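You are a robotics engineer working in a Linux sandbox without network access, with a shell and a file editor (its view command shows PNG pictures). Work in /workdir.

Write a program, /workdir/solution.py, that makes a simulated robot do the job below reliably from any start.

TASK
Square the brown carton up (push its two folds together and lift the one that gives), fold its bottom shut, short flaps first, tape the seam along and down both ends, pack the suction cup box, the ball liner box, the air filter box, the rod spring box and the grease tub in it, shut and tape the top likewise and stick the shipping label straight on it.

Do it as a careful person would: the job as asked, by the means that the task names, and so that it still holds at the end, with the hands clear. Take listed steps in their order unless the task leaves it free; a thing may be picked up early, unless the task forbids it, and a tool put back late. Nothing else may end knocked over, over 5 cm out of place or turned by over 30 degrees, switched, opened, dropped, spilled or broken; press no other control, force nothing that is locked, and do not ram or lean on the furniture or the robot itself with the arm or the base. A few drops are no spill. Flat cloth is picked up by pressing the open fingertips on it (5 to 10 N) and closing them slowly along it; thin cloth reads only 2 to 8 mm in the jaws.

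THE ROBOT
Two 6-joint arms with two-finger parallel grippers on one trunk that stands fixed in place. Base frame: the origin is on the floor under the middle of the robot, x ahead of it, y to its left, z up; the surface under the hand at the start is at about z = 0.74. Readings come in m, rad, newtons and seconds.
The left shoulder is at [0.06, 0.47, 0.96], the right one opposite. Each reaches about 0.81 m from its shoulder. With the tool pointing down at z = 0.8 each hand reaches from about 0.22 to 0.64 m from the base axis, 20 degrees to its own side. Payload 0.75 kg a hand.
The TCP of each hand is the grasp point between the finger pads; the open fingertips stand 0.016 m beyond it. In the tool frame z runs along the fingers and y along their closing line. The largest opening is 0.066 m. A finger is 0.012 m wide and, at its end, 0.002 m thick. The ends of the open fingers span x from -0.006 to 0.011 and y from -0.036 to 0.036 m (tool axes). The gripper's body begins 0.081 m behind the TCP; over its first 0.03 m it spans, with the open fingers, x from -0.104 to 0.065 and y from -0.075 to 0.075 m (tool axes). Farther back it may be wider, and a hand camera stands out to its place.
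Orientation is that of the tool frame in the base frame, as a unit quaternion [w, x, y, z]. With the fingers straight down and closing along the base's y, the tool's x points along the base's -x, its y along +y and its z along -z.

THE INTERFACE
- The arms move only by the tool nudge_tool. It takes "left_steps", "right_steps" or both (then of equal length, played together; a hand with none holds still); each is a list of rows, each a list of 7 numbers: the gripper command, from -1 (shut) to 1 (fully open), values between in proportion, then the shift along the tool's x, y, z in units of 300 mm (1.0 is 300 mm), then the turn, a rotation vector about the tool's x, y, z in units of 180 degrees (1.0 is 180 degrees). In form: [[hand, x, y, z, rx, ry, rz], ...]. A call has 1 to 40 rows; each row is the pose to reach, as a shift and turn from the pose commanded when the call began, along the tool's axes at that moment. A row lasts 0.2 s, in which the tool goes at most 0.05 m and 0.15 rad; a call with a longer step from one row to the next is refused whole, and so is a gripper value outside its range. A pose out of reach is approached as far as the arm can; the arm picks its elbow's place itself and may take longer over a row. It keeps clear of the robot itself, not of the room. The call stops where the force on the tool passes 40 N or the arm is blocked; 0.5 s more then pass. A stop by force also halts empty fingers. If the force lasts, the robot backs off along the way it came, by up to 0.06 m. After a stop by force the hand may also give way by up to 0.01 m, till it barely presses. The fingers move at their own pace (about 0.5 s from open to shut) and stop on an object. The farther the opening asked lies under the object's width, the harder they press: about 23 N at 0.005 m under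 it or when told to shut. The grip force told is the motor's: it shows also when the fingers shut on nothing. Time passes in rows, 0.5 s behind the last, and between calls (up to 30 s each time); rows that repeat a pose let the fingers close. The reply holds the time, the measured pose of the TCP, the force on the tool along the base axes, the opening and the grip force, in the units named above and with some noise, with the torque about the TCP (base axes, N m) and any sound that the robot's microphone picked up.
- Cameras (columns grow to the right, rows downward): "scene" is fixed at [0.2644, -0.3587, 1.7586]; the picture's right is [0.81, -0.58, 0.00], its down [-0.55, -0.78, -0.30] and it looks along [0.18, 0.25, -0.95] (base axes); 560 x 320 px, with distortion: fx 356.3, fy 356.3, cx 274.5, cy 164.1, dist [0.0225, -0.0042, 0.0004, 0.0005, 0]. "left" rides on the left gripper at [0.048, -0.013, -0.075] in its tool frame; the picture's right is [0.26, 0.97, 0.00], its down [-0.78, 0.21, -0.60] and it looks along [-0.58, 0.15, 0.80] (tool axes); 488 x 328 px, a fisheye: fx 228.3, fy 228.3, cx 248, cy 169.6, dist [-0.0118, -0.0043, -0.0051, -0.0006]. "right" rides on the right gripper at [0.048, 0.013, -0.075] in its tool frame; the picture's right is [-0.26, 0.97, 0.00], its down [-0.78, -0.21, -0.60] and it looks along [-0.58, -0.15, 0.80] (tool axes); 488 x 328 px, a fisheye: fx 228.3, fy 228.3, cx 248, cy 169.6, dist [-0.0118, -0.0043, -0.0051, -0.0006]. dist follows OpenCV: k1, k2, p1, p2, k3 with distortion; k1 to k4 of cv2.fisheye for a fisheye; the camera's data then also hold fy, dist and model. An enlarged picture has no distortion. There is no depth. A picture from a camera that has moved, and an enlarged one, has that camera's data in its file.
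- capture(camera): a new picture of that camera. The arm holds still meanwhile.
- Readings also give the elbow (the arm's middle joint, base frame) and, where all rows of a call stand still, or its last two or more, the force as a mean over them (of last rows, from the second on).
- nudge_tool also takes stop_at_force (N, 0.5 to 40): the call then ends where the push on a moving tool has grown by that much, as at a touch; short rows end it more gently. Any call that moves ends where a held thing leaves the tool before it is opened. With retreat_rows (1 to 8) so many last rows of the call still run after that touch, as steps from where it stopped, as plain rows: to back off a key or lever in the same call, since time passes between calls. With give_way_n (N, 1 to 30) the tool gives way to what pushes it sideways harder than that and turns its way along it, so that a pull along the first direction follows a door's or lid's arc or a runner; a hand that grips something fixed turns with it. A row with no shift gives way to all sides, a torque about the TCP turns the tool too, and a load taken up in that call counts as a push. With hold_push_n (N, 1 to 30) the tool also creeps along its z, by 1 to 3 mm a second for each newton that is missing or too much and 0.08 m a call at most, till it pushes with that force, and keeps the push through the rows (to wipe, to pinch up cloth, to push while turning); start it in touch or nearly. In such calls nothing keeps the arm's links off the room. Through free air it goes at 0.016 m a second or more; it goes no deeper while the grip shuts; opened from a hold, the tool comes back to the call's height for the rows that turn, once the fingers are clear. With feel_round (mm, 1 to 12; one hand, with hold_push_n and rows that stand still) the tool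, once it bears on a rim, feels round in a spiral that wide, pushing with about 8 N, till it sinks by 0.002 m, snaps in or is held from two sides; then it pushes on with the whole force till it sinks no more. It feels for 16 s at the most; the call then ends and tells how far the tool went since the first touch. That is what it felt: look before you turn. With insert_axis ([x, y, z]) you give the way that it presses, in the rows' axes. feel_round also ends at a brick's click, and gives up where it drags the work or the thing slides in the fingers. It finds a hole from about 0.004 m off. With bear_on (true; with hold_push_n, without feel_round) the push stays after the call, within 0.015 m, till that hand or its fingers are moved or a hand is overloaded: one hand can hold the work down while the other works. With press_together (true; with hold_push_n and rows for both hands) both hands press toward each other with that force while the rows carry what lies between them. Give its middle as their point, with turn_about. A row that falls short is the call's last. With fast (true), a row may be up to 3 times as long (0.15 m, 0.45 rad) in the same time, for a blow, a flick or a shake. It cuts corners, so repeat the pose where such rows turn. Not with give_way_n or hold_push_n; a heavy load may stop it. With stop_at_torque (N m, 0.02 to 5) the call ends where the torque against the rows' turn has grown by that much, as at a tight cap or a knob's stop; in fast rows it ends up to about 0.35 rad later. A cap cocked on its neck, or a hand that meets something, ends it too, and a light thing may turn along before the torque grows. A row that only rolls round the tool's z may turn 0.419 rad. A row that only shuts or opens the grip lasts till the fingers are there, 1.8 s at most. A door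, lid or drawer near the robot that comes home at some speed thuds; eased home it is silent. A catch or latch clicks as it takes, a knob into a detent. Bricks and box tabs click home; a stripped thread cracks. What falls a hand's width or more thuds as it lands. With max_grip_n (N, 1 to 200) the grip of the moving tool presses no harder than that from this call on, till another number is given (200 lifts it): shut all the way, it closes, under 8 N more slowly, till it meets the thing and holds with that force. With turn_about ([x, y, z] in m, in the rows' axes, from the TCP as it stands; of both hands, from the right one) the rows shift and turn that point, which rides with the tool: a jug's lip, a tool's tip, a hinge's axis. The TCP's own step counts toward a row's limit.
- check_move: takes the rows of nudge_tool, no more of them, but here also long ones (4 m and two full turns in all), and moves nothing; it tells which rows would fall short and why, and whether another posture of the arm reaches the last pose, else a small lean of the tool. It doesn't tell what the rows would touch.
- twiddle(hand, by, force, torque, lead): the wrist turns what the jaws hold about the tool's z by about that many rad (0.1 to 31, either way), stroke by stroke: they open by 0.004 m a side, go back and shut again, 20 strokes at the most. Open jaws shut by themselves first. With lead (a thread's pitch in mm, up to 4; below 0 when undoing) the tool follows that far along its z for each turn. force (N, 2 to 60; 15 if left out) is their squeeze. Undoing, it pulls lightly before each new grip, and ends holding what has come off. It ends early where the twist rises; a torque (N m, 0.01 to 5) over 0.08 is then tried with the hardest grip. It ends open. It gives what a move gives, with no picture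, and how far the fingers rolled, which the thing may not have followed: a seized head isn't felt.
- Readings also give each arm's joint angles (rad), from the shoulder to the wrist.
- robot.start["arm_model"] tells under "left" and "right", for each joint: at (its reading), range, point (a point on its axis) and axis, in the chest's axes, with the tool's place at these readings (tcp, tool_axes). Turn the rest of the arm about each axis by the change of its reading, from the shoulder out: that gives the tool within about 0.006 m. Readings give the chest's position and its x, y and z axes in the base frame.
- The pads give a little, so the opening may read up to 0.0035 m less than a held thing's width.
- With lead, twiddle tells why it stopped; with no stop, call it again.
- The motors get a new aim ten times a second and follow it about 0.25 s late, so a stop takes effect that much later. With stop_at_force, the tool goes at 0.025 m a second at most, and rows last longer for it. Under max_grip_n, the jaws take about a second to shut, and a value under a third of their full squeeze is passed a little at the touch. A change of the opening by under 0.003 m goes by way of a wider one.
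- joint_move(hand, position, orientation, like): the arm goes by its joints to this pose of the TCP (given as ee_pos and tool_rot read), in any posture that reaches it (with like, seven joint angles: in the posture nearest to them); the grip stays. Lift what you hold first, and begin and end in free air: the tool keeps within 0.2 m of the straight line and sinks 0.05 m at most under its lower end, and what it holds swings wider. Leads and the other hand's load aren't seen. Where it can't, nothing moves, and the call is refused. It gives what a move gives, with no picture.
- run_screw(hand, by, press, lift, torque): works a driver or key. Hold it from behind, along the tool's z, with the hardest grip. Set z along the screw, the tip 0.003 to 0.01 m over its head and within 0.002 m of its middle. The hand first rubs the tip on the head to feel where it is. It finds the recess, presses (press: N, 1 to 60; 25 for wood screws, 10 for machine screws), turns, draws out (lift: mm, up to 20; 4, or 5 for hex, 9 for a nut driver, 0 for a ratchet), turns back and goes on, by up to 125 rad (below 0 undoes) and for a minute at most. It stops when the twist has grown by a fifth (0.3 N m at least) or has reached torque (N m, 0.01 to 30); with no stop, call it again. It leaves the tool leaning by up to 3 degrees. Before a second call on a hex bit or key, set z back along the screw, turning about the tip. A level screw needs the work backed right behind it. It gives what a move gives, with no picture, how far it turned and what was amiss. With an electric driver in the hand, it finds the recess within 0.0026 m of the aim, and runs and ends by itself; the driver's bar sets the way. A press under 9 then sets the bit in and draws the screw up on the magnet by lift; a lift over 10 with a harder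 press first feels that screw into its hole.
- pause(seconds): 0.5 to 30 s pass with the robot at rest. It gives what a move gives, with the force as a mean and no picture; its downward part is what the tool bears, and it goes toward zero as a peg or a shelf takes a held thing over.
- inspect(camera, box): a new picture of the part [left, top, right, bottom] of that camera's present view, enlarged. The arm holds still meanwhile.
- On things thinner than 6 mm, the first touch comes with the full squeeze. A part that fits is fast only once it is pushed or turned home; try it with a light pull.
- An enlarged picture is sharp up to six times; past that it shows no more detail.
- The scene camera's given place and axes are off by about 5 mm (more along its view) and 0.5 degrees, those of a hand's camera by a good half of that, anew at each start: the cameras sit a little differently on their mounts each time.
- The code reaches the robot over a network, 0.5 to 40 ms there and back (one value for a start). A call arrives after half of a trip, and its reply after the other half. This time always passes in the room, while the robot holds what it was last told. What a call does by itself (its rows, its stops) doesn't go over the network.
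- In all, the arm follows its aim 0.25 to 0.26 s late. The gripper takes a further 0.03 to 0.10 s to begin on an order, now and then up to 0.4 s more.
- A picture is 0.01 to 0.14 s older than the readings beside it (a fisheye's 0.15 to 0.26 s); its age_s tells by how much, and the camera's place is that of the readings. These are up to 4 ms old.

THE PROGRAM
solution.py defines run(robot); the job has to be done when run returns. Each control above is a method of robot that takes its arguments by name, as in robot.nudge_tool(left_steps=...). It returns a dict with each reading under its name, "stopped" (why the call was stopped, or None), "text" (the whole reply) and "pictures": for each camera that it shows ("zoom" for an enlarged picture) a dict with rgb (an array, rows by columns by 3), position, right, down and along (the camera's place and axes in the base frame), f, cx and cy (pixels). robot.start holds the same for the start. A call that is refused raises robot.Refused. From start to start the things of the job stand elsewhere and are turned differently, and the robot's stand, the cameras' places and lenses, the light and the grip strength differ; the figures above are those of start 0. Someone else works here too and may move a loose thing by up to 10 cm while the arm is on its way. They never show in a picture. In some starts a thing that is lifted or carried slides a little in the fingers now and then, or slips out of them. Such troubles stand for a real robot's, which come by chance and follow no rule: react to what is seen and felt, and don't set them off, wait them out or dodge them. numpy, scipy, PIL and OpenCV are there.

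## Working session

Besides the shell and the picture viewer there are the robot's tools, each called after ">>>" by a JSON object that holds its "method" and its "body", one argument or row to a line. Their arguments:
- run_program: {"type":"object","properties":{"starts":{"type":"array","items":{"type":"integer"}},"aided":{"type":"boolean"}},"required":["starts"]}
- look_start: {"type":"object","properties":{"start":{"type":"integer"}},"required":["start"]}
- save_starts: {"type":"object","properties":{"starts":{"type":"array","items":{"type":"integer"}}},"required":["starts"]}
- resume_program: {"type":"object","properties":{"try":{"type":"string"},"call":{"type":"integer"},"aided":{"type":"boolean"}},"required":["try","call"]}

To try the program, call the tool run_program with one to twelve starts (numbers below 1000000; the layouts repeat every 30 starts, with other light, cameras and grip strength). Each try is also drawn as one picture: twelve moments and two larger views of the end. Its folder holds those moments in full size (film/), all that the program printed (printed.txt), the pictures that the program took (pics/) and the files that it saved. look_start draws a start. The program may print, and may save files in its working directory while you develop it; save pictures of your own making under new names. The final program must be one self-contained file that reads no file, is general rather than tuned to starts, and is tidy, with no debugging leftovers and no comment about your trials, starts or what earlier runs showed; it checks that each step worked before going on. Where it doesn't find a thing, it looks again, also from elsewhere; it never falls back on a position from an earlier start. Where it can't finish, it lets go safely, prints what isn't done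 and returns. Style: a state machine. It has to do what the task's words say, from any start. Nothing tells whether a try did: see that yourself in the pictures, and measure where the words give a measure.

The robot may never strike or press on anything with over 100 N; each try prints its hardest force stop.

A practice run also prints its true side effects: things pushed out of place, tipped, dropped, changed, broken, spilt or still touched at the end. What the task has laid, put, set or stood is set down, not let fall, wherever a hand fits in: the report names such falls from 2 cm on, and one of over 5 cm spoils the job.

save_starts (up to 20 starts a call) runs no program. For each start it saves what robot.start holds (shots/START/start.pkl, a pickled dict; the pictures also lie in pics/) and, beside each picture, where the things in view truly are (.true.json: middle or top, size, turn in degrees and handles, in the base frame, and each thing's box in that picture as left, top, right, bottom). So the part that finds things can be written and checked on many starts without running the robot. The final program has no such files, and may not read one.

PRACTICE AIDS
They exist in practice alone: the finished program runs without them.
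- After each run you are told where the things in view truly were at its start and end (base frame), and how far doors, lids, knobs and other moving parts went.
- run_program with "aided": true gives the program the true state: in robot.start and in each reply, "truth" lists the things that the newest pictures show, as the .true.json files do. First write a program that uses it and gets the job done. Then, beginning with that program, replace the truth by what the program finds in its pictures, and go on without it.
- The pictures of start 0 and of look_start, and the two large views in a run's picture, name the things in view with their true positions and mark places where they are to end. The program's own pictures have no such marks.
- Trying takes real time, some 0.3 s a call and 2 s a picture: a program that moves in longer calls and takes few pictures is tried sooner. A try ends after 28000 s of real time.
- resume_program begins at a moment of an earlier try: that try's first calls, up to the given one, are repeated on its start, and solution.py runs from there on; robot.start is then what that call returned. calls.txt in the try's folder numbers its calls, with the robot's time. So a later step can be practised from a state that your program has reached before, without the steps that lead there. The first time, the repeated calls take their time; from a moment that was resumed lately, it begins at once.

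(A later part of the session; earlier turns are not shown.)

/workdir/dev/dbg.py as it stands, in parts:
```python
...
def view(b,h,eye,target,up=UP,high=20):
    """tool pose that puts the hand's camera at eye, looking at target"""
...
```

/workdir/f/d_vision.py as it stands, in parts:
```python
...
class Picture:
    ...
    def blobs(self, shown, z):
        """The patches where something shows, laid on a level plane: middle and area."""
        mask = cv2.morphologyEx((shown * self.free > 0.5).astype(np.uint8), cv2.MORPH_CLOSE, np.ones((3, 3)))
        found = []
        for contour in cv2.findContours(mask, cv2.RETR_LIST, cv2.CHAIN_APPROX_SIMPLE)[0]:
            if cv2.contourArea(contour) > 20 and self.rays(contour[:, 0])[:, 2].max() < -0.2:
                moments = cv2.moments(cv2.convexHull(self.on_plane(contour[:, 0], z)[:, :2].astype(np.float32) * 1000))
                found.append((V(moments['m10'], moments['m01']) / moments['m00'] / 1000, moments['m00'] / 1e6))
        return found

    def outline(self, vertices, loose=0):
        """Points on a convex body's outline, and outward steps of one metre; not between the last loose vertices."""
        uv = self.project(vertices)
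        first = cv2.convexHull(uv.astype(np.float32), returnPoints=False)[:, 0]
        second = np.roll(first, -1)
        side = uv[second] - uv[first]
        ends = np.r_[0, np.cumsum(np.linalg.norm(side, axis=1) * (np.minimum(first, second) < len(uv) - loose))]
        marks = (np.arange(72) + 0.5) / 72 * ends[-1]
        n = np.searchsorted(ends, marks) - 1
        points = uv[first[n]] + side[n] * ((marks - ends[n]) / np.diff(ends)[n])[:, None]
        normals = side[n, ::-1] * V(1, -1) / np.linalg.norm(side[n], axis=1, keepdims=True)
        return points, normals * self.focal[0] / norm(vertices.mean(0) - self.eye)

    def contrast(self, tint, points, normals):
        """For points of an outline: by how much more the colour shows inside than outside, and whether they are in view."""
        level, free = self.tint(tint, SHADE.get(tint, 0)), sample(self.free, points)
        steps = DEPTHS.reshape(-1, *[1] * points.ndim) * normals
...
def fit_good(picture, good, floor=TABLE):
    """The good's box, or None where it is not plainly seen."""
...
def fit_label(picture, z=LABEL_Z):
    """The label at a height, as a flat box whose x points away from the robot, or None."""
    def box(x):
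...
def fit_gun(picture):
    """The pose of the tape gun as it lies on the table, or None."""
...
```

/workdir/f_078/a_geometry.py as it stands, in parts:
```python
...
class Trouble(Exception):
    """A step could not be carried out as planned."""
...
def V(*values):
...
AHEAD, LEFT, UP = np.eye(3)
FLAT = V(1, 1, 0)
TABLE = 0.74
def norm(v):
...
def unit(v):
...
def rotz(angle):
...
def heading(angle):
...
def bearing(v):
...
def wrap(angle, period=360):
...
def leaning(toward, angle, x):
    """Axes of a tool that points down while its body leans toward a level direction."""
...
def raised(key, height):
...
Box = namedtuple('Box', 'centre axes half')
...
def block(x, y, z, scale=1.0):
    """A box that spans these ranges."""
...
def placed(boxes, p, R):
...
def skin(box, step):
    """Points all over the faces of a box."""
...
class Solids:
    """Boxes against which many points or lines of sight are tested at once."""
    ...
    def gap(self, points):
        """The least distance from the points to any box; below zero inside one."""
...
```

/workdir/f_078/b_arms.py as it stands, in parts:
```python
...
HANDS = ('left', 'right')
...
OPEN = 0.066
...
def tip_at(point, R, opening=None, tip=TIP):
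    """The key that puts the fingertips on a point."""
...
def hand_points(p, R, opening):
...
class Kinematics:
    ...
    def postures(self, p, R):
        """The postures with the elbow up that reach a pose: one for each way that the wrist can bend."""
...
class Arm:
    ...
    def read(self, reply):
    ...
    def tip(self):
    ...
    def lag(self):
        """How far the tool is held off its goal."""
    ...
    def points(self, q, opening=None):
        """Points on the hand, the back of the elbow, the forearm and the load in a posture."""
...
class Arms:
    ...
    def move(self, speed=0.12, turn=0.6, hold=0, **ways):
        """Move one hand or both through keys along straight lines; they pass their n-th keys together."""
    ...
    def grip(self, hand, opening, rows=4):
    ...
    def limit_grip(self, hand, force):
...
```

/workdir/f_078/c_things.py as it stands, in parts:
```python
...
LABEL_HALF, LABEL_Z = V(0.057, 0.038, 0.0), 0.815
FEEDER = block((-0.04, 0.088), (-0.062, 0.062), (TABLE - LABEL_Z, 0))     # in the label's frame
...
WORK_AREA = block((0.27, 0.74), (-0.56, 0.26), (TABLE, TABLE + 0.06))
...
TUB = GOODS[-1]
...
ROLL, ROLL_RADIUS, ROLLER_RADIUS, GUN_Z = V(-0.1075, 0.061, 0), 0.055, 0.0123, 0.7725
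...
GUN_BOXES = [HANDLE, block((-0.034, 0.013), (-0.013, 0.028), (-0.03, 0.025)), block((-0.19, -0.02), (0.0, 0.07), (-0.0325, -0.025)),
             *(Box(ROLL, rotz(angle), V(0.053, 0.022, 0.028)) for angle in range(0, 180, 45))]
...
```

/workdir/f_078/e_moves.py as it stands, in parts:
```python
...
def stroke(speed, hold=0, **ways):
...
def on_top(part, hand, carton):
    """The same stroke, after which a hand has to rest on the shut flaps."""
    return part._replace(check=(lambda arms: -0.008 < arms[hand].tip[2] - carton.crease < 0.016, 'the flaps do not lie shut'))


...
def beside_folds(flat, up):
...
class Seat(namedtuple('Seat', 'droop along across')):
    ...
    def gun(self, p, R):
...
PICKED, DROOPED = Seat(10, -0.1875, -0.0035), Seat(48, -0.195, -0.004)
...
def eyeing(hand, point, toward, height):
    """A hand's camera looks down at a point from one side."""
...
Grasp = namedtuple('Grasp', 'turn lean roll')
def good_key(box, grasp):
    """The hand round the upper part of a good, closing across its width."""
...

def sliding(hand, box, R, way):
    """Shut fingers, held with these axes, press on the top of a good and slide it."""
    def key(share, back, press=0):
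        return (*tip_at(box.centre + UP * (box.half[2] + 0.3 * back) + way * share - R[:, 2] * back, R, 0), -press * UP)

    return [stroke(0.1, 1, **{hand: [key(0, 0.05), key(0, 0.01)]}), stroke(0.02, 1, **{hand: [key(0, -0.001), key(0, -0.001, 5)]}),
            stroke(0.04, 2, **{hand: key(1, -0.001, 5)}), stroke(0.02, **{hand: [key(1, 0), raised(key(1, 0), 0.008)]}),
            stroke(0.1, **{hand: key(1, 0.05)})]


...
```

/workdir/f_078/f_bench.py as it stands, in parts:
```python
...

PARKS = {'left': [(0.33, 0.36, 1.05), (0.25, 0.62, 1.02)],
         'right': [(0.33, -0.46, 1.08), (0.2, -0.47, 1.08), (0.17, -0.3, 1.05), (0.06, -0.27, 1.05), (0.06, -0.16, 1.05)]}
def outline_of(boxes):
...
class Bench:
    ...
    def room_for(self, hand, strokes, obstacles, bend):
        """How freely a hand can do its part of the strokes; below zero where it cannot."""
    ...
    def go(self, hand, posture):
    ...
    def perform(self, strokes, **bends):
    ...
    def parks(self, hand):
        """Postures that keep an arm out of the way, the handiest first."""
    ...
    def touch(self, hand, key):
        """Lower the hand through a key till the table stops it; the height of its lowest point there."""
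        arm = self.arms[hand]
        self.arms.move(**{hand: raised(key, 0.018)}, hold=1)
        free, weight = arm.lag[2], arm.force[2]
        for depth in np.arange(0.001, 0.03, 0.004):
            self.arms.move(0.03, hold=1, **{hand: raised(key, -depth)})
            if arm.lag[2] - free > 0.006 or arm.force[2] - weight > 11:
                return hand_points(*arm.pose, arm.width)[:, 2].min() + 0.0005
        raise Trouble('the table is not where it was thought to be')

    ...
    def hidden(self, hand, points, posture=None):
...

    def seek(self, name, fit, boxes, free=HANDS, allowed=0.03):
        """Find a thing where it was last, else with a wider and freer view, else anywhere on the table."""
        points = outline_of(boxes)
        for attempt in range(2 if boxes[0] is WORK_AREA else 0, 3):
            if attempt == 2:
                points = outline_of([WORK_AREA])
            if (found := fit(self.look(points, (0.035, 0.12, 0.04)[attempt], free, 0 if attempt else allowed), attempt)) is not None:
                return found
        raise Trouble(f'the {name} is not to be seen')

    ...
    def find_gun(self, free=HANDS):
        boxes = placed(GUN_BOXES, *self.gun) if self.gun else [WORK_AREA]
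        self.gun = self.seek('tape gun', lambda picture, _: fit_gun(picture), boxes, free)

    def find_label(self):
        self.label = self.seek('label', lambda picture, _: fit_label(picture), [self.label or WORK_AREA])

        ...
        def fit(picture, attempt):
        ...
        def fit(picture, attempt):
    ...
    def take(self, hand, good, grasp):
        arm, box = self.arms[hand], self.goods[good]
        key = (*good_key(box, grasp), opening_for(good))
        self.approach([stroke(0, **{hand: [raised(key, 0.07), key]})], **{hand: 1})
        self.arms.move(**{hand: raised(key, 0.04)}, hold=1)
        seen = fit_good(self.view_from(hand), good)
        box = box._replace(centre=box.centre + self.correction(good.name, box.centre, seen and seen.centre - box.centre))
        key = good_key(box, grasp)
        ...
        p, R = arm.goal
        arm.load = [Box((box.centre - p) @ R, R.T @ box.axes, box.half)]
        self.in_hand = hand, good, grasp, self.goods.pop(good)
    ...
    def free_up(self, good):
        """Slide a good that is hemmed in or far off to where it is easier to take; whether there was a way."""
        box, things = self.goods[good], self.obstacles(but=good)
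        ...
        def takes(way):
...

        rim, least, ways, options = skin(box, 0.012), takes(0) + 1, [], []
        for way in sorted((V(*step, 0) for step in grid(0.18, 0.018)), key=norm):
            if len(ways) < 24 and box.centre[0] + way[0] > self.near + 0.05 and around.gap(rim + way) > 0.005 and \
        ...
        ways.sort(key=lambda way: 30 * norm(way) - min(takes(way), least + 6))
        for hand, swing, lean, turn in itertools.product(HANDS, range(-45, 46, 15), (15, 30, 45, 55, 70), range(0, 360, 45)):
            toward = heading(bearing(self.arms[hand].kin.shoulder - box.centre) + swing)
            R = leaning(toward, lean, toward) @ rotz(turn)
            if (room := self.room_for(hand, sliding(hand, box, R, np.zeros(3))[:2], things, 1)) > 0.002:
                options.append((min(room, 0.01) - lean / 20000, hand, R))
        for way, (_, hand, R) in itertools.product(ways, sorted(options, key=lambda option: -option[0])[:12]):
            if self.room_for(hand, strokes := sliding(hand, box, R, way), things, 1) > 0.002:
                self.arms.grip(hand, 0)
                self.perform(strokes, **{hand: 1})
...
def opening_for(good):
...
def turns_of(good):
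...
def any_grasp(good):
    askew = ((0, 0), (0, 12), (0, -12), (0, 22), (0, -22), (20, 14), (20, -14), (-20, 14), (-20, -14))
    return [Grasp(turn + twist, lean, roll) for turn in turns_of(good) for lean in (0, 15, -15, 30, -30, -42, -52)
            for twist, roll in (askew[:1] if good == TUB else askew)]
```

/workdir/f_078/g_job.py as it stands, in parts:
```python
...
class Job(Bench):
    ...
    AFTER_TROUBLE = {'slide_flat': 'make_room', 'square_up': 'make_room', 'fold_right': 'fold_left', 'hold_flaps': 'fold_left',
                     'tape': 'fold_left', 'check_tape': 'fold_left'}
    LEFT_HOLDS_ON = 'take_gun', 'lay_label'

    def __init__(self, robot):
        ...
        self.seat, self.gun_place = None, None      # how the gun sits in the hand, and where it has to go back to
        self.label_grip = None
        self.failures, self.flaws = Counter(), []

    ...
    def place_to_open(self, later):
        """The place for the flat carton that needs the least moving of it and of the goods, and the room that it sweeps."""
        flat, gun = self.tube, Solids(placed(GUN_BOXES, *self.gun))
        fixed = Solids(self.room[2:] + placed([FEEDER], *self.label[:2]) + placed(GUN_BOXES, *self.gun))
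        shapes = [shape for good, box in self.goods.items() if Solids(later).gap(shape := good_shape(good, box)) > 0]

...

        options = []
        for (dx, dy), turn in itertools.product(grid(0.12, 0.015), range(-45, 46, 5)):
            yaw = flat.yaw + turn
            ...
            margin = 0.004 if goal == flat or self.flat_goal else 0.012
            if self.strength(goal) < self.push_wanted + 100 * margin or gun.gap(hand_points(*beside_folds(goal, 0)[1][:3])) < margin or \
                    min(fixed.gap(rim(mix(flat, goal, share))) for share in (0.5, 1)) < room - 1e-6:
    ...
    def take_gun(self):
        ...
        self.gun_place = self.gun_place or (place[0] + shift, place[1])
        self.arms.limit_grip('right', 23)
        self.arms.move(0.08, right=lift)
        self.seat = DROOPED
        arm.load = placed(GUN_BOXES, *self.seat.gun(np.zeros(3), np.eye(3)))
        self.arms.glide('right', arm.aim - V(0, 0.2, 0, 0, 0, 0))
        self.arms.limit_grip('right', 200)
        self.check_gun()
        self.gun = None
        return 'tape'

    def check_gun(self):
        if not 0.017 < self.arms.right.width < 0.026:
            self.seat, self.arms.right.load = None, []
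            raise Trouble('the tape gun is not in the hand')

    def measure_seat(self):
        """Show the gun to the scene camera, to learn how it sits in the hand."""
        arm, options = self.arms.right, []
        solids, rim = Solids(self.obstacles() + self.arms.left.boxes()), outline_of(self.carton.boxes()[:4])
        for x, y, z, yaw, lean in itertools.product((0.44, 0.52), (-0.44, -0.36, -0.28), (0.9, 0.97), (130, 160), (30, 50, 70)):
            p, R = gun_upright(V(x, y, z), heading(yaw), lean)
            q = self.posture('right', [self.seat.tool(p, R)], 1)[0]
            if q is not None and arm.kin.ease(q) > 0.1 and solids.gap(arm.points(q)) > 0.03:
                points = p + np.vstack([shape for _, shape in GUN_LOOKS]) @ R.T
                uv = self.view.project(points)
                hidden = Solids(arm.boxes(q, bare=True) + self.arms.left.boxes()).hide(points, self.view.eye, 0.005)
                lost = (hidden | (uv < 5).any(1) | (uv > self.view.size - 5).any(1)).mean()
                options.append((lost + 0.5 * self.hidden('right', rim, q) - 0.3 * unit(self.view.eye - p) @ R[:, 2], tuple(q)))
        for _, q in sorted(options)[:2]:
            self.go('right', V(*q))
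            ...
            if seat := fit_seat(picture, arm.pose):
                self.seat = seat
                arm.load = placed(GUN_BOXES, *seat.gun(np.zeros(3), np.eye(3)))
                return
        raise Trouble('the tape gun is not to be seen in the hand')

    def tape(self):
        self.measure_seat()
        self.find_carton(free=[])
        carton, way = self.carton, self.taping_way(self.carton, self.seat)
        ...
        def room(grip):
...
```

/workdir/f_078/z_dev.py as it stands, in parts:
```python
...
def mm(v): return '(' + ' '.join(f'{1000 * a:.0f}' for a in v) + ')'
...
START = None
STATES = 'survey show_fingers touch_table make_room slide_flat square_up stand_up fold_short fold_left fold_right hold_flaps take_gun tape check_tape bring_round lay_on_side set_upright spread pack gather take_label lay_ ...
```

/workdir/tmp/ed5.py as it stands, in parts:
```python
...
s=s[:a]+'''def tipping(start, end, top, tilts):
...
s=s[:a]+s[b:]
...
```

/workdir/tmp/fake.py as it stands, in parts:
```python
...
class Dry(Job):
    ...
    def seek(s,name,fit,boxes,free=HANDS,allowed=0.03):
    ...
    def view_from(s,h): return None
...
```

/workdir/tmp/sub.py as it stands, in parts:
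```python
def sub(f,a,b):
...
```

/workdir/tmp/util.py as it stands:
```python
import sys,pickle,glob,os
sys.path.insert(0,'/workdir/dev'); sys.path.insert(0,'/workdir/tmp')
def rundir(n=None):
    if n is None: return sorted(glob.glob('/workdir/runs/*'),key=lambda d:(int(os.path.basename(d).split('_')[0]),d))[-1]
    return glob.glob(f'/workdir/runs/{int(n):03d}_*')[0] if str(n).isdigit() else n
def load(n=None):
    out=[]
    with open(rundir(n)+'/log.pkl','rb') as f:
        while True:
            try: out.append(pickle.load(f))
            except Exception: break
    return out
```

```bash
cd /workdir && cat > tmp/n1.py <<'E'
import sys,re,json; sys.path.insert(0,'/workdir/tmp')
from off import *
PARKS['left']+= [(0.2,0.47,1.08),(0.17,0.3,1.05),(0.06,0.27,1.05)]
class Rb:
    def __init__(s,st): s.start=st
items=[(int(os.path.basename(d)),pickle.load(open(d+'/start.pkl','rb')),d) for d in glob.glob('/workdir/shots/*') if os.path.exists(d+'/start.pkl')]
for n,st,d in sorted(items,key=lambda t:t[0]):
    B=Bench(Rb(st)); T={t['name']:t for f in glob.glob(d+'/pics/*.true.json') for t in (lambda j:j if isinstance(j,list) else j.get('things',[]))(json.load(open(f)))}
    if 'shipping label' not in T: continue
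    t=T['shipping label']; lab=Box(V(*t['centre']),rotz(t['yaw']+90),LABEL_HALF); pts=skin(lab,0.02)
    sh=[B.hidden('left',pts,q) for q in B.parks('left')]
    goods=outline_of([block((0.28,0.62),(B.left-0.36,B.left),(TABLE,0.78))])
    if sh[0]>0: print(n,mm(B.view.eye),np.round(sh,2),np.round([B.hidden('left',goods,q) for q in B.parks('left')],2),np.round([B.hidden('left',outline_of([WORK_AREA]),q) for q in B.parks('left')],2))
print(len(items))
E
python3 tmp/n1.py
```

```text
37 (-397 607 1618) [1. 1. 1. 1. 1.] [0.29 0.68 0.43 0.53 0.8 ] [0.13 0.3  0.18 0.29 0.52]
50
```

```bash
cd /workdir && cat > tmp/n2.py <<'E'
import sys,re,json; sys.path.insert(0,'/workdir/tmp')
from off import *
class Rb:
    def __init__(s,st): s.start=st
B=Bench(Rb(pickle.load(open('/workdir/shots/37/start.pkl','rb')))); arm=B.arms.left
lab=Box(V(0.621,0.199,0.815),rotz(-5),LABEL_HALF); pts=skin(lab,0.02); out=[]
goods=outline_of([block((0.28,0.62),(B.left-0.36,B.left),(TABLE,0.78))])
for x in (0.1,0.2,0.3,0.4,0.5,0.58):
  for y in (0,0.1,0.2,0.35,0.5,0.62,0.75,0.85,0.95):
    for z in (0.95,1.05):
      place=V(x,y,z); back=(arm.kin.shoulder-place)*FLAT
      qs=arm.kin.postures(place,leaning(back,10,back))
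      if not len(qs): continue
      q=max(qs,key=lambda q:q[4]); h=B.hidden('left',pts,q)
      if h<0.3: print(place,round(h,2),round(B.hidden('left',goods,q),2),round(B.hidden('left',outline_of([WORK_AREA]),q),2),round(Solids(B.room).gap(arm.points(q)),3))
E
python3 tmp/n2.py; grep -n "def fit_room" -A40 f/d_vision.py | tail -22
```

```text
[0.1  0.5  0.95] 0.0 0.33 0.11 0.103
[0.1  0.85 0.95] 0.0 0.0 0.0 0.176
[0.1  0.85 1.05] 0.0 0.03 0.0 0.256
[0.1  0.95 0.95] 0.0 0.0 0.0 0.176
[0.1  0.95 1.05] 0.0 0.0 0.0 0.256
[0.2  0.5  0.95] 0.0 0.43 0.14 0.103
[0.2  0.85 0.95] 0.0 0.0 0.0 0.126
[0.2  0.85 1.05] 0.0 0.0 0.0 0.225
[0.2  0.95 0.95] 0.0 0.0 0.0 0.126
[0.2  0.95 1.05] 0.0 0.0 0.0 0.225
[0.3  0.75 0.95] 0.0 0.1 0.04 0.123
[0.3  0.85 0.95] 0.0 0.0 0.0 0.123
[0.3  0.85 1.05] 0.0 0.0 0.0 0.223
[0.3  0.95 0.95] 0.0 0.0 0.0 0.123
[0.3  0.95 1.05] 0.0 0.0 0.0 0.223
[0.4  0.75 0.95] 0.0 0.01 0.0 0.123
[0.4  0.75 1.05] 0.0 0.05 0.0 0.223
[0.4  0.85 0.95] 0.0 0.0 0.0 0.123
[0.4  0.85 1.05] 0.0 0.0 0.0 0.223
[0.4  0.95 0.95] 0.0 0.0 0.0 0.123
[0.5  0.5  0.95] 0.29 0.15 0.07 0.123
[0.5  0.62 0.95] 0.0 0.08 0.02 0.123
[0.5  0.62 1.05] 0.0 0.08 0.03 0.223
[0.5  0.75 0.95] 0.0 0.0 0.0 0.123
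[0.5  0.75 1.05] 0.0 0.0 0.0 0.223
[0.5  0.85 0.95] 0.0 0.0 0.0 0.123
[0.58 0.5  0.95] 0.0 0.1 0.04 0.123
[0.58 0.5  1.05] 0.0 0.1 0.04 0.223
[0.58 0.62 0.95] 0.0 0.0 0.0 0.123
[0.58 0.62 1.05] 0.0 0.0 0.0 0.223
[0.58 0.75 0.95] 0.0 0.0 0.0 0.123
204-    pale = (bare < np.ma.median(bare[:12]) / 2).filled(False) & (plan(picture.colour[..., 0], xs, ys) > 4.5).filled(False)
205-    sheet = cv2.morphologyEx(pale.astype(np.uint8), cv2.MORPH_OPEN, np.ones((3, 3)))
206-    fronts = np.column_stack([xs[sheet.argmax(0)], ys])[sheet.any(0)]
207-    room = [PLATFORM, block((near, 1.2), (left - 0.935, left), (0, TABLE)), block((near, 1.2), (left + 0.028, 1), (0, 0.81)),
208-            block((-0.5, 1.2), (left - 1.2, left - 0.935), (0, 2))]
209-    lines = [(np.abs(fronts @ heading(yaw)[:2] - away) < 0.008, yaw, away)
210-             for yaw in range(-20, 21, 2) for away in np.arange(0.5, 0.9, 0.004)]
211-    on_line, yaw, away = max(lines, key=lambda line: line[0].sum())
212-    if on_line.sum() >= 12:
213-        span = fronts[on_line] @ heading(yaw + 90)[:2]
214-        axes = rotz(yaw) @ rot(LEFT, -BOARD_SLOPE)
215-        foot = heading(yaw) * away + heading(yaw + 90) * (span.min() + span.max()) / 2 + UP * TABLE
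216-        room.append(Box(foot + axes @ V(0.2, 0, -0.04), axes, V(0.205, np.ptp(span) / 2 + 0.04, 0.045)))
217-    return near, left, room
218-
219-
220-def fit_good(picture, good, floor=TABLE):
221-    """The good's box, or None where it is not plainly seen."""
222-    def match(x):
223-        return picture.match(good.tint, good_shape(good, good_box(good, *x, floor)))
224-
225-    found = []
```

```bash
cd /workdir && cat > tmp/n3.py <<'E'
import glob,re
for d in sorted(glob.glob('/workdir/runs/07[238]_start*')):
    t=open(d+'/out.txt').read()
    for m in re.finditer(r'SEAT Seat\(droop=([\d.]+), along=([-\d.]+).*?WAY (\(|N)(.*?)ROLL (\w*)',t,re.S):
        if m.group(3)=='N': continue
        rows=re.findall(r'(\d+) ([ms]) ([LR]) \((-?\d+) (-?\d+) (\d+)\) lag\((\S+) (\S+) (\S+)\) F\(\S+ \S+ (\S+)\) w\d+ ((?:rip |snap )*)',m.group(4))
        i=next((i for i,r in enumerate(rows) if r[2]=='L'),None)
        if i is None or i<5: continue
        far=rows[i-5:i]; near=[r for r in rows[i:] if r[2]=='R'][:4]
        f=lambda r: f"{int(r[8]):3d}"+''.join(w[0] for w in r[10].split()).ljust(3)
        g=lambda r: f"{round((int(r[6])**2+int(r[7])**2)**.5):3d}"+''.join(w[0] for w in r[10].split()).ljust(4)
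        print(d[-11:],'top' if int(far[-1][5])<1080 else 'bot',f'{float(m.group(1)):.0f} {1000*float(m.group(2)):.0f}','wall',*map(g,far[1:3]),'top',*map(f,far[3:]),'near',f(near[0]).ljust(12) if near else '',*map(g,near[2:4]))
E
python3 tmp/n3.py
```

```text
/072_start0 bot 51 -196 wall   8r     14rrr  top   4      4rrr near  -5rrrrrrrr   10r      8rr  
/072_start1 bot 50 -196 wall   6r     11rrr  top   3      3rrr near  -3rrrrrrrr   11r      9rr  
/072_start1 top 54 -197 wall   9r     13rrr  top  -1     -1rrr near  -8rrrrrrr    10       9rrr 
072_start11 bot 50 -198 wall  11      15     top   1r     3rr  near  -1rrrrrrrr   11r      9rr  
072_start11 top 51 -194 wall  12r     12rr   top   2r     1rrr near  -8rrrrrrrr    9       6r   
072_start16 bot 54 -194 wall   4       6rr   top   3r     3rrr near  -1rrrrrrr    10r      9rr  
072_start16 top 51 -199 wall   8r     10rr   top   4r     4rrr near  -2rrrrrrrr   14r     11rrsr
072_start19 bot 54 -194 wall   7r     13rrr  top   4      4rrr near   3rrrrrrrr   10r      9rr  
072_start19 top 54 -196 wall   9r     10rr   top   0r     1rrr near  -2rrrrrrr    11r      9rrsr
072_start20 bot 48 -204 wall   5       9rrrr top  -2      5r   near   1rrrrrrr     7r      6rr  
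072_start20 top 53 -202 wall   9r     15rrr  top   0      0rrr near  -7rrrrrrrr    9r      8r   
072_start23 bot 52 -196 wall   4r      8rrr  top   6      6rr  near   3rrrrrrrr   10r      8rr  
072_start23 top 52 -204 wall   6r      8rrr  top   0      1rrr near  -7rrrrrrrr   10r     10rr  
/072_start5 bot 53 -197 wall   6       6rrr  top   3r     5r   near   3rrrrrrrr    9r      8rr  
/072_start6 bot 53 -197 wall   5       5rr   top  -6r     0r   near  -5rrrrrrrr   11r     10rr  
/072_start7 bot 54 -195 wall  27      25     top -11      1r   near   0rrrrrrrr    8r      7rr  
/072_start8 bot 52 -195 wall   9      11rr   top   5r     4rrr near   0rrrrrr      9r      7rr  
073_start21 bot 54 -202 wall   6       7rrr  top   2r     2rrr near  -6rrrrrrrr   11r     10rr  
073_start21 top 52 -195 wall   6r     11rrr  top   0      0rr  near  -9rrrrrrr     9r      9rr  
073_start22 bot 54 -195 wall   7       8rrr  top  -3r     3sr  near  -1sr          9r      8rr  
073_start22 bot 54 -194 wall   7       7rrr  top   5r     5rrr near   0rrrrrrrr   10r      9rr  
073_start22 bot 52 -193 wall   6      11     top   3      5    near  -1            9       7    
073_start25 bot 54 -198 wall   5r     10rrr  top   2      2rrr near  -6rrrrrr     10r      9rr  
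073_start26 bot 54 -200 wall  11r     16rr   top   3r     2rrr near  -5rrrrrrrr   10r      9rr  
073_start26 top 47 -207 wall  16      26     top   2      2    near  -3            8       6    
073_start26 top 47 -207 wall  12r     17r    top  -1r    -1rr  near  -7rrrrrrr     6       5    
073_start28 bot 54 -198 wall   7r     12rrr  top   2      2rrr near  -6rrrrrrr    11r      9rr  
073_start28 top 54 -198 wall  10r     21rr   top  -1     -2rrr near  -7rrrrrrr    11r     10rr  
073_start29 bot 49 -196 wall   7       9rrr  top   2r    10rrr near   2rrrrrrrr   11r     10rr  
073_start29 top 52 -194 wall   6r     12rrr  top   2      1rr  near  -1rrrrrrrr   13r     11rr  
073_start39 bot 54 -198 wall   9r     13rrr  top   3      3rrr near  -6rrrrrrrr    9r      8rr  
073_start39 top 54 -196 wall  11r     17rr   top   0      0rrr near  -7rrrrrrrr    9       8r   
073_start47 bot 49 -200 wall   6r     13rrr  top   4      4rr  near   0rrrrrrrr   11r      9rr  
073_start47 top 50 -196 wall   8r     12rr   top   2      1rrr near  -1rrrrrrrr   10r     19    
073_start47 top 49 -194 wall  16r     27     top  -6     -5    near   0rrrrrr      5rr     7r   
078_start35 bot 62 -211 wall   6       8rrrr top   1      2r   near  -2rrrrrrr    11r      9rr  
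078_start35 top 63 -210 wall   7r     13rr   top  -2      1rr  near   1rrrrrrr    12r     10rr  
078_start36 bot 51 -197 wall   6       9rr   top  -5r     1r   near  -4rrrrrrr     8r      7rr  
078_start36 top 54 -198 wall   9r     15rr   top   0      0rr  near  -6rrrrrrr    10r      9rr  
078_start38 bot 53 -188 wall   4r     11rrr  top   3      4rrr near   1rrrrrrr    10r      9rr  
078_start38 top 50 -198 wall   7r     11rr   top  -3r     4r   near   0rrrrrrrr   14r     12rrsr
078_start45 bot 45 -196 wall   5r     10rrr  top   4      5rrr near   2rrrrrrr    11r     10rr  
078_start48 bot 52 -192 wall   4       6rrr  top   3r     8r   near  -1srrrrr     10r      8rr  
078_start48 bot 52 -198 wall   5       8rrrr top   2      2rr  near   0rrrrrrrr   10r      7rr  
078_start48 top 54 -198 wall   4r      9rrr  top   0      0rr  near  -8rrrrrrrr    8r      5r   
078_start55 bot 55 -196 wall   9r     14rrr  top  -2     -2rrr near -10rrrrrrrr    8r      7rr  
078_start55 top 61 -214 wall  14r     32rr   top  -7     -7    near  -7srr         4r      2    
078_start57 bot 54 -194 wall   6       8rrrr top   4      5rrr near  -3rrrrrrrr   11r     10rr  
078_start57 top 54 -194 wall   9r     11rr   top   1r     2rr  near  -2rrrrrrrr   16r     15rrsr
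078_start70 bot 54 -199 wall   1       3rrr  top  -2r     4r   near  -3rrrrrrr     9r      8rr  
078_start70 top 54 -200 wall   4r      8rrr  top   0      0rr  near  -3rrrrrrr    11r      9rrsr
078_start73 bot 53 -194 wall   7       9rrr  top  -2r     2r   near  -6rrrrr      11sr     9rr  
078_start73 top 54 -194 wall   9r     11rr   top  -2r    -1rr  near  -7rrrrrrr    12r     11rrsr
078_start77 bot 54 -196 wall  13r     20rr   top   5r     5rrr near  -5rrrrrrrr   13r     10rr  
078_start77 top 50 -198 wall  16r     21rrr  top   1      0rr  near  -9rrrrrrr    12r     11r   
```

```bash
cd /workdir && grep -n "def read" -A14 f/b_arms.py; grep -n "opening_for" f/*.py; grep -n "self.width\b.*=" f/b_arms.py; sed -n 1,60p tmp/fake.py | cut -c1-200
```

```text
112:    def read(self, reply):
113-        name = self.name
114-        self.read_pose = V(*reply[name + '_ee_pos']), Rotation.from_quat(np.roll(reply[name + '_tool_rot'], -1)).as_matrix()
115-        self.angles = V(*reply[name + '_joint angles'])[Kinematics.JOINTS]
116-        self.width, self.force = reply[name + '_grip_width'], V(*reply[name + '_force'])
117-
118-    def give_up_aim(self, sagging=False):
119-        """Take the present posture as the aim, as the robot does when a move ends early."""
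120-        self.stick, self.trim, self.push = np.zeros(6), np.zeros(6), np.zeros(3)
121-        self.aim = self.angles + self.offsets
122-        self.told = self.command(self.aim) if sagging else self.read_pose
123-
124-    def command(self, q):
125-        """The pose to ask for, so that the soft joints come to rest in the true posture q."""
126-        q = q - self.offsets
f/f_bench.py:290:                gap = min(solids.gap(arm.points(q, opening_for(good))) for q in (low, (low + high) / 2, high))
f/f_bench.py:298:        key = (*good_key(box, grasp), opening_for(good))
f/f_bench.py:393:        self.put(hand, good, raised(good_key(goal, grasp), -0.001), 0.07, opening_for(good))
f/f_bench.py:401:def opening_for(good):
116:        self.width, self.force = reply[name + '_grip_width'], V(*reply[name + '_force'])
"""kinematic dry run with a perfect robot and perfect eyes: python3 tmp/fake.py START.."""
import sys,os
os.environ['OMP_NUM_THREADS']=os.environ['OPENBLAS_NUM_THREADS']='1'
from lib import *
import traceback
cv2.setNumThreads(1)
LAY=pickle.load(open('/workdir/tmp/LAY.pkl','rb'))
VERB=os.environ.get('V')
class Fake:
    class Refused(Exception): pass
    def __init__(s,n):
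        s.start=pickle.load(open(f'/workdir/shots/{n}/start.pkl','rb')); s.r=dict(s.start,stopped=None,text='heard: '+', '.join(['rip']*4)); s.a={h:Arm(h,s.start) for h in HANDS}; s.t=0; s.worst={}
    def set(s,h,p,R,like=None):
        a=s.a[h]; a.told=(p,R); q=a.kin.nearest(p,R,a.angles if like is None else like)
        if q is None: s.note('unreach',h,-0.001); return
        q=q+SAG*a.kin.torques(q,s.job.arms[h].push); a.angles=q; p,R=a.kin.pose(q); p=p.copy(); p[2]+=max(0,0.74-(p+R@TIP)[2])
        s.r=dict(s.r); s.r[h+'_ee_pos']=p.tolist(); s.r[h+'_tool_rot']=np.roll(Rotation.from_matrix(R).as_quat(),1).tolist(); s.r[h+'_joint angles']=np.insert(q,2,0).tolist()
    def note(s,what,h,g):
        k=(s.job.state+('T' if s.job.face=='top' else ''),what,h[0]); s.worst[k]=min(s.worst.get(k,1),g)
    def watch(s,h):
        J=s.job; arm=J.arms[h]; q=s.a[h].angles; P=arm.points(q,max(arm.opening,0.05) if J.state in("pack","make_room") else None); o=OTHER[h]
        for nm,B in (('room',[b for b in J.room if b is not J.room[1]]),('arm',J.arms[o].boxes(s.a[o].angles)),('goods',list(J.goods.values())),('gun',placed(GUN_BOXES,*J.gun) if J.gun and J.state not
            if B and (g:=Solids(B).gap(P))<0.004 and not(nm=='goods' and J.state in('pack','make_room') and g>-0.008): s.note(nm,h,g)
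        if arm.load and P[:,2].min()<TABLE+0.002 and J.state=='tape' and arm.goal[0][1]>-0.35: s.note('table',h,P[:,2].min()-TABLE)
        if abs(q[4])<0.12: s.note('singular',h,abs(q[4])/100)
    def joint_move(s,hand,position,orientation,like):
        s.set(hand,np.array(position),Rotation.from_quat(np.roll(orientation,-1)).as_matrix(),np.delete(like,2)); s.t+=2; return s.r
    def nudge_tool(s,**k):
        told={h:s.a[h].told for h in HANDS}; k.pop('max_grip_n',0); n=max(len(v) for v in k.values()); s.t+=0.2*n+0.5
        for h,rows in k.items():
            d=np.diff(np.vstack([np.zeros(7),rows]),axis=0)
            if np.linalg.norm(d[:,1:4],axis=1).max()*0.3>0.05 or np.linalg.norm(d[:,4:],axis=1).max()*np.pi>0.15: s.note("longrow",h,0); print("LONG",s.job.state,h,len(rows),(np.linalg.norm(d[:,1:4],a
        for i in range(n):
            for h in HANDS:
                if h+'_steps' in k:
                    r=np.array(k[h+'_steps'][i]); p0,R0=told[h]; s.set(h,p0+R0@r[1:4]*0.3,R0@rmat(r[4:]*np.pi)); s.r[h+'_grip_width']=(r[0]+1)/2*OPEN
                    if i%3==2 or i==n-1: s.watch(h)
        return s.r
    def inspect(s,**k): s.t+=0.5; return {'pictures':{'zoom':s.start['pictures']['scene']}}
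class Dry(Job):
    TRIES=1
    def shown(s,*a,**k): return s.view
    def seek(s,name,fit,boxes,free=HANDS,allowed=0.03):
        s.look(outline_of(boxes),0.03,free,allowed)
        if name=='flat carton': return s.tube or Tube(*s.L['flat'])
        if name=='opened carton': return s.tube
        if name=='carton': return s.carton
        if name=='tape gun': return s.gun or s.L['gun']
        if name=='label' and s.state=='press_label': return Box(s.carton.at()+s.carton.across*0.03,rotz(s.carton.yaw),LABEL_HALF)
        if name=='label': x,y,w=s.L['label']; return Box(V(x,y,LABEL_Z),rotz(w),LABEL_HALF)
        g=[g for g in GOODS if g.name==name][0]; return s.goods.get(g) or good_box(g,*s.L['goods'][name])
    def learn(s,*a): return 0
    def view_from(s,h): return None
    def correction(s,*a): return np.zeros(3)
    def play(s,strokes): super().play([k._replace(check=None) for k in strokes])
    def check_held(s,*a): pass
    def check_gun(s): pass
    def let_go(s,hands): pass
    def square_up(s):
        try: return super().square_up()
```

```bash
cd /workdir/tmp && cat > n4.py <<'E'
from sub import sub
sub('f_',"'left': [(0.33, 0.36, 1.05), (0.25, 0.62, 1.02)]","'left': [(0.33, 0.36, 1.05), (0.25, 0.62, 1.02), (0.47, 0.7, 0.98)]")
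sub('f_','''            self.arms.move(0.03, hold=1, **{hand: raised(key, -depth)})
            if arm.lag[2] - free > 0.006 or arm.force[2] - weight > 11:
''','''            height = arm.tip[2]
            self.arms.move(0.03, hold=1, **{hand: raised(key, -depth)})
            if (arm.lag[2] - free > 0.006 and height - arm.tip[2] < 0.0012) or arm.force[2] - weight > 11:
''')
sub('f_','''    def seek(self, name, fit, boxes, free=HANDS, allowed=0.03):
        """Find a thing where it was last, else with a wider and freer view, else anywhere on the table."""
        points = outline_of(boxes)
''','''    def seek(self, name, fit, boxes, free=HANDS, allowed=0.03, by_hand=False):
        """Find a thing where it was last, else with a wider and freer view, else anywhere on the table, else with a hand's camera."""
        points = outline_of(boxes)
        over = points.mean(0) * FLAT + UP * (points[:, 2].max() + 0.12)
''')
sub('f_','''                return found
        raise Trouble(f'the {name} is not to be seen')

    def find_good(self, good):
        """Where the scene camera does not show a good, the hands' cameras look for it."""
        last = self.goods.get(good, WORK_AREA)
        try:
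            self.goods[good] = self.seek(good.name, lambda picture, _: fit_good(picture, good), [last])
        except Trouble:
            for hand in HANDS:
                toward = (self.arms[hand].kin.shoulder - last.centre) * FLAT
                point = last.centre * FLAT + UP * 0.9 + unit(toward) * max(0.03, norm(toward) - 0.62)
                self.perform(eyeing(hand, point, toward, 0.09), **{hand: 1})
                if box := fit_good(self.view_from(hand), good):
                    self.goods[good] = box
                    return
            raise
''','''                return found
        for hand in free if by_hand else ():
            toward = (self.arms[hand].kin.shoulder - over) * FLAT
            self.perform(eyeing(hand, over + unit(toward) * max(0.03, norm(toward) - 0.62), toward, 0.09), **{hand: 1})
            if (found := fit(self.view_from(hand), 2)) is not None:
                return found
        raise Trouble(f'the {name} is not to be seen')

    def find_good(self, good):
        self.goods[good] = self.seek(good.name, lambda picture, _: fit_good(picture, good), [self.goods.get(good, WORK_AREA)], by_hand=True)
''')
sub('f_',"fit_gun(picture), boxes, free)","fit_gun(picture), boxes, free, by_hand=True)")
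sub('f_',"fit_label(picture), [self.label or WORK_AREA])","fit_label(picture), [self.label or WORK_AREA], by_hand=True)")
sub('f_',"arm.points(q, opening_for(good)))","arm.points(q, opening_for(good, grasp)))")
sub('f_',"(*good_key(box, grasp), opening_for(good))","(*good_key(box, grasp), opening_for(good, grasp))")
sub('f_',"0.07, opening_for(good))","0.07, opening_for(good, grasp))")
sub('f_','''def opening_for(good):
    return min(OPEN, good.size[1] / 1000 + 0.02)
''','''def opening_for(good, grasp):
    return OPEN if grasp.turn % 90 else min(OPEN, good.size[1] / 1000 + 0.02)
''')
sub('f_','''    askew = ((0, 0), (0, 12), (0, -12), (0, 22), (0, -22), (20, 14), (20, -14), (-20, 14), (-20, -14))
    return [Grasp(turn + twist, lean, roll) for turn in turns_of(good) for lean in (0, 15, -15, 30, -30, -42, -52)
            for twist, roll in (askew[:1] if good == TUB else askew)]''','''    """Also grasps that are askew, where the closing fingers have to turn a narrow box into line."""
    askew = [(0, roll) for roll in ((0,) if good == TUB else (0, 12, -12, 22, -22))]
    if good.size[1] < 45:
        askew += [(20, 14), (20, -14), (-20, 14), (-20, -14), (30, 0), (-30, 0)]
    return [Grasp(turn + twist, lean, roll) for turn in turns_of(good) for lean in (0, 15, -15, 30, -30, -44, -52) for twist, roll in askew]''')
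# a grasp that is askew turns the good
sub('f_','''        arm.load = [Box((box.centre - p) @ R, R.T @ box.axes, box.half)]''','''        arm.load = [Box((box.centre - p) @ R, R.T @ box.axes @ rotz(wrap(grasp.turn, 90)), box.half)]''')
# nudging
sub('e_','''def sliding(hand, box, R, way):
    """Shut fingers, held with these axes, press on the top of a good and slide it."""
    def key(share, back, press=0):
        return (*tip_at(box.centre + UP * (box.half[2] + 0.3 * back) + way * share - R[:, 2] * back, R, 0), -press * UP)

    return [stroke(0.1, 1, **{hand: [key(0, 0.05), key(0, 0.01)]}), stroke(0.02, 1, **{hand: [key(0, -0.001), key(0, -0.001, 5)]}),
            stroke(0.04, 2, **{hand: key(1, -0.001, 5)}), stroke(0.02, **{hand: [key(1, 0), raised(key(1, 0), 0.008)]}),
            stroke(0.1, **{hand: key(1, 0.05)})]
''','''def nudging(hand, box, R, way):
    """Shut fingers, held with these axes, come down behind a good and push it along the table."""
    def key(ahead, up):
        return tip_at(box.centre * FLAT + unit(way) * (ahead - side) + UP * (TABLE + up), R, 0)

    side = 1 / (abs(unit(way) @ box.axes) / box.half).max() + 0.003
    return [stroke(0.08, 1, **{hand: [key(-0.014, up) for up in (0.08, 0.045, 0.01)]}), stroke(0.04, 1, **{hand: key(norm(way), 0.01)}),
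            stroke(0.08, **{hand: [key(norm(way) - 0.014, up) for up in (0.012, 0.08)]})]
''')
sub('f_','''        """Slide a good that is hemmed in''','''        """Push a good that is hemmed in''')
sub('f_','''        rim, least, ways, options = skin(box, 0.012), takes(0) + 1, [], []
''','''        rim, least, ways = skin(box, 0.012), takes(0) + 1, []
''')
sub('f_','''        for hand, swing, lean, turn in itertools.product(HANDS, range(-45, 46, 15), (15, 30, 45, 55, 70), range(0, 360, 45)):
            toward = heading(bearing(self.arms[hand].kin.shoulder - box.centre) + swing)
            R = leaning(toward, lean, toward) @ rotz(turn)
            if (room := self.room_for(hand, sliding(hand, box, R, np.zeros(3))[:2], things, 1)) > 0.002:
                options.append((min(room, 0.01) - lean / 20000, hand, R))
        for way, (_, hand, R) in itertools.product(ways, sorted(options, key=lambda option: -option[0])[:12]):
            if self.room_for(hand, strokes := sliding(hand, box, R, way), things, 1) > 0.002:
''','''        for way, lean, swing, hand, turn in itertools.product(ways, (15, 30, 45, 58), (0, 25, -25), HANDS, (0, 90, 180, 270)):
            toward = heading(bearing(self.arms[hand].kin.shoulder - box.centre) + swing)
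            strokes = nudging(hand, box, leaning(toward, lean, toward) @ rotz(turn), way)
            if self.room_for(hand, strokes[:1], things + [box], 1) > 0.002 and self.room_for(hand, strokes, things, 1) > 0.002:
''')
sub('e_',"-0.008 < arms[hand].tip[2]","-0.012 < arms[hand].tip[2]")
# room for the left hand beside the label
sub('g_','''        flat, gun = self.tube, Solids(placed(GUN_BOXES, *self.gun))
        fixed = Solids(self.room[2:] + placed([FEEDER], *self.label[:2]) + placed(GUN_BOXES, *self.gun))
''','''        flat, gun, feeder = self.tube, placed(GUN_BOXES, *self.gun), placed([FEEDER], *self.label[:2]) + [self.label]
        fixed = Solids(self.room[2:] + feeder + gun)
''')
sub('g_','''        options = []
        for (dx, dy), turn in''','''        def elbow_room(tube):
            left, right = (hand_points(*key[:3]) for key in beside_folds(tube, 0))
            return min(Solids(feeder).gap(left) - 0.014, Solids(gun).gap(right))

        options = []
        for (dx, dy), turn in''')
sub('g_',"gun.gap(hand_points(*beside_folds(goal, 0)[1][:3])) < margin or","elbow_room(goal) < margin or")
# seat the gun
sub('b_','''        self.width, self.force = reply[name + '_grip_width'], V(*reply[name + '_force'])
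''','''        self.width, self.squeeze, self.force = reply[name + '_grip_width'], reply[name + '_grasp_force'], V(*reply[name + '_force'])
''')
sub('g_','''        self.label_grip = None
''','''        self.gun_grip, self.label_grip = 23.0, None
''')
sub('g_',"self.arms.limit_grip('right', 23)","self.arms.limit_grip('right', self.gun_grip)")
sub('g_','''        self.gun = None
        return 'tape'
''','''        self.gun = None
        return 'seat_gun'

    def seat_gun(self):
        """The gun has to swing down till its handle bears on the hand; a grip that holds it up is eased."""
        arm, hanging = self.arms.right, self.arms.right.aim
        for _ in range(4):
            self.measure_seat()
            if self.seat.droop > 42:
                return 'tape'
            self.go('right', hanging)
            self.gun_grip = max(8, 0.74 * min(self.gun_grip + 4, arm.squeeze))
            self.arms.limit_grip('right', self.gun_grip)
            self.arms.grip('right', 0, 8)
            self.arms.limit_grip('right', 200)
            self.hold_gun(DROOPED)
        raise Trouble('the tape gun does not settle in the hand')

    def hold_gun(self, seat):
        self.seat, self.arms.right.load = seat, placed(GUN_BOXES, *seat.gun(np.zeros(3), np.eye(3)))
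        self.check_gun()
''')
sub('g_','''        self.seat = DROOPED
        arm.load = placed(GUN_BOXES, *self.seat.gun(np.zeros(3), np.eye(3)))
''','''        self.hold_gun(DROOPED)
''')
sub('g_','''                self.seat = seat
                arm.load = placed(GUN_BOXES, *seat.gun(np.zeros(3), np.eye(3)))
                return
''','''                return self.hold_gun(seat)
''')
sub('g_','''    def tape(self):
        self.measure_seat()
''','''    def tape(self):
''')
sub('g_',"""                     'tape': 'fold_left', 'check_tape': 'fold_left'}""","""                     'seat_gun': 'take_gun', 'tape': 'fold_left', 'check_tape': 'fold_left'}""")
sub('g_',"LEFT_HOLDS_ON = 'take_gun', 'lay_label'","LEFT_HOLDS_ON = 'take_gun', 'seat_gun', 'lay_label'")
sub('z_',"take_gun tape","take_gun seat_gun tape")
E
python3 n4.py; cd ..; sed -n 60,110p tmp/fake.py | cut -c1-220; grep -n "limit_grip('right', 200)" -B8 -A3 f/g_job.py | head -40
```

```text
        try: return super().square_up()
        except Trouble as e:
            if "give" not in str(e): raise
            s.play(raising_walls(s.tube)); s.tube=opened(s.tube); return "stand_up"
    def shift(s,good,hand,grasp,goal):
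        s.log.append(f'{good.tint}:{hand[0]}{grasp.lean}/{grasp.roll}'); super().shift(good,hand,grasp,goal)
    def taping_way(s,*a):
        w=super().taping_way(*a); s.log.append(f'way{w}'); return w
    def lay_label(s):
        s.log.append(f'lab{s.label_grip}'); return super().lay_label()
    def slide_flat(s):
        if s.flat_goal!=s.tube: s.log.append(f'slide{np.round((s.flat_goal.middle-s.tube.middle)[:2]*100).astype(int)}{s.flat_goal.yaw-s.tube.yaw:.0f}')
        return super().slide_flat()
STATES=['survey','show_fingers','touch_table','make_room','slide_flat','square_up','stand_up','fold_short','fold_left','fold_right','hold_flaps','press_label','take_gun','tape','check_tape','bring_round','lay_on_side','s
def timed(name,f):
    def g(s):
        s.state=name; t=time.time()
        try: return f(s)
        finally: s.cpu[name]=s.cpu.get(name,0)+time.time()-t
    return g
for nm in STATES:
    if hasattr(Dry,nm): setattr(Dry,nm,timed(nm,getattr(Dry,nm)))
import lib
lib.fit_good=lambda *a:None
lib.fit_seat=lambda *a:DROOPED
lib.gun_shift=lambda *a:None
lib.fit_label=lambda *a:None
lib.tape_signs=lambda *a:np.ones(7)
def dry(n,state='survey'):
    L=LAY[n]; room=[Box(*b) for b in (LAY[4] if n in (12,14) else L)['room']]; left={7:0.28}.get(n,L['left'])
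    if n==7: room[:4]=[Box(*b) for b in LAY[6]['room'][:4]]
    lib.fit_room=lambda p:(L['near'],left,room)
    F=Fake(n); J=Dry(F); J.L=L; J.log=[]; J.cpu={}; F.job=J; J.state='x'
    print(f'--- {n}',end=' ',flush=True)
    try: J.run(state)
    except Exception: traceback.print_exc()
    print('   t',round(F.t),' '.join(J.log),'| cpu',{k:round(v) for k,v in J.cpu.items() if v>3}, round(sum(J.cpu.values())))
    if F.worst: print('   ',' '.join(f"{'.'.join(k)}={v*1000:.0f}" for k,v in F.worst.items()),flush=True)
    return J
if __name__=='__main__':
    for n in sys.argv[1:]: dry(int(n))
361-        self.arms.settle('right')
362-        self.arms.grip('right', 0)
363-        self.check_gun()
364-        self.gun_place = self.gun_place or (place[0] + shift, place[1])
365-        self.arms.limit_grip('right', self.gun_grip)
366-        self.arms.move(0.08, right=lift)
367-        self.hold_gun(DROOPED)
368-        self.arms.glide('right', arm.aim - V(0, 0.2, 0, 0, 0, 0))
369:        self.arms.limit_grip('right', 200)
370-        self.check_gun()
371-        self.gun = None
372-        return 'seat_gun'
--
377-        for _ in range(4):
378-            self.measure_seat()
379-            if self.seat.droop > 42:
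380-                return 'tape'
381-            self.go('right', hanging)
382-            self.gun_grip = max(8, 0.74 * min(self.gun_grip + 4, arm.squeeze))
383-            self.arms.limit_grip('right', self.gun_grip)
384-            self.arms.grip('right', 0, 8)
385:            self.arms.limit_grip('right', 200)
386-            self.hold_gun(DROOPED)
387-        raise Trouble('the tape gun does not settle in the hand')
388-
```

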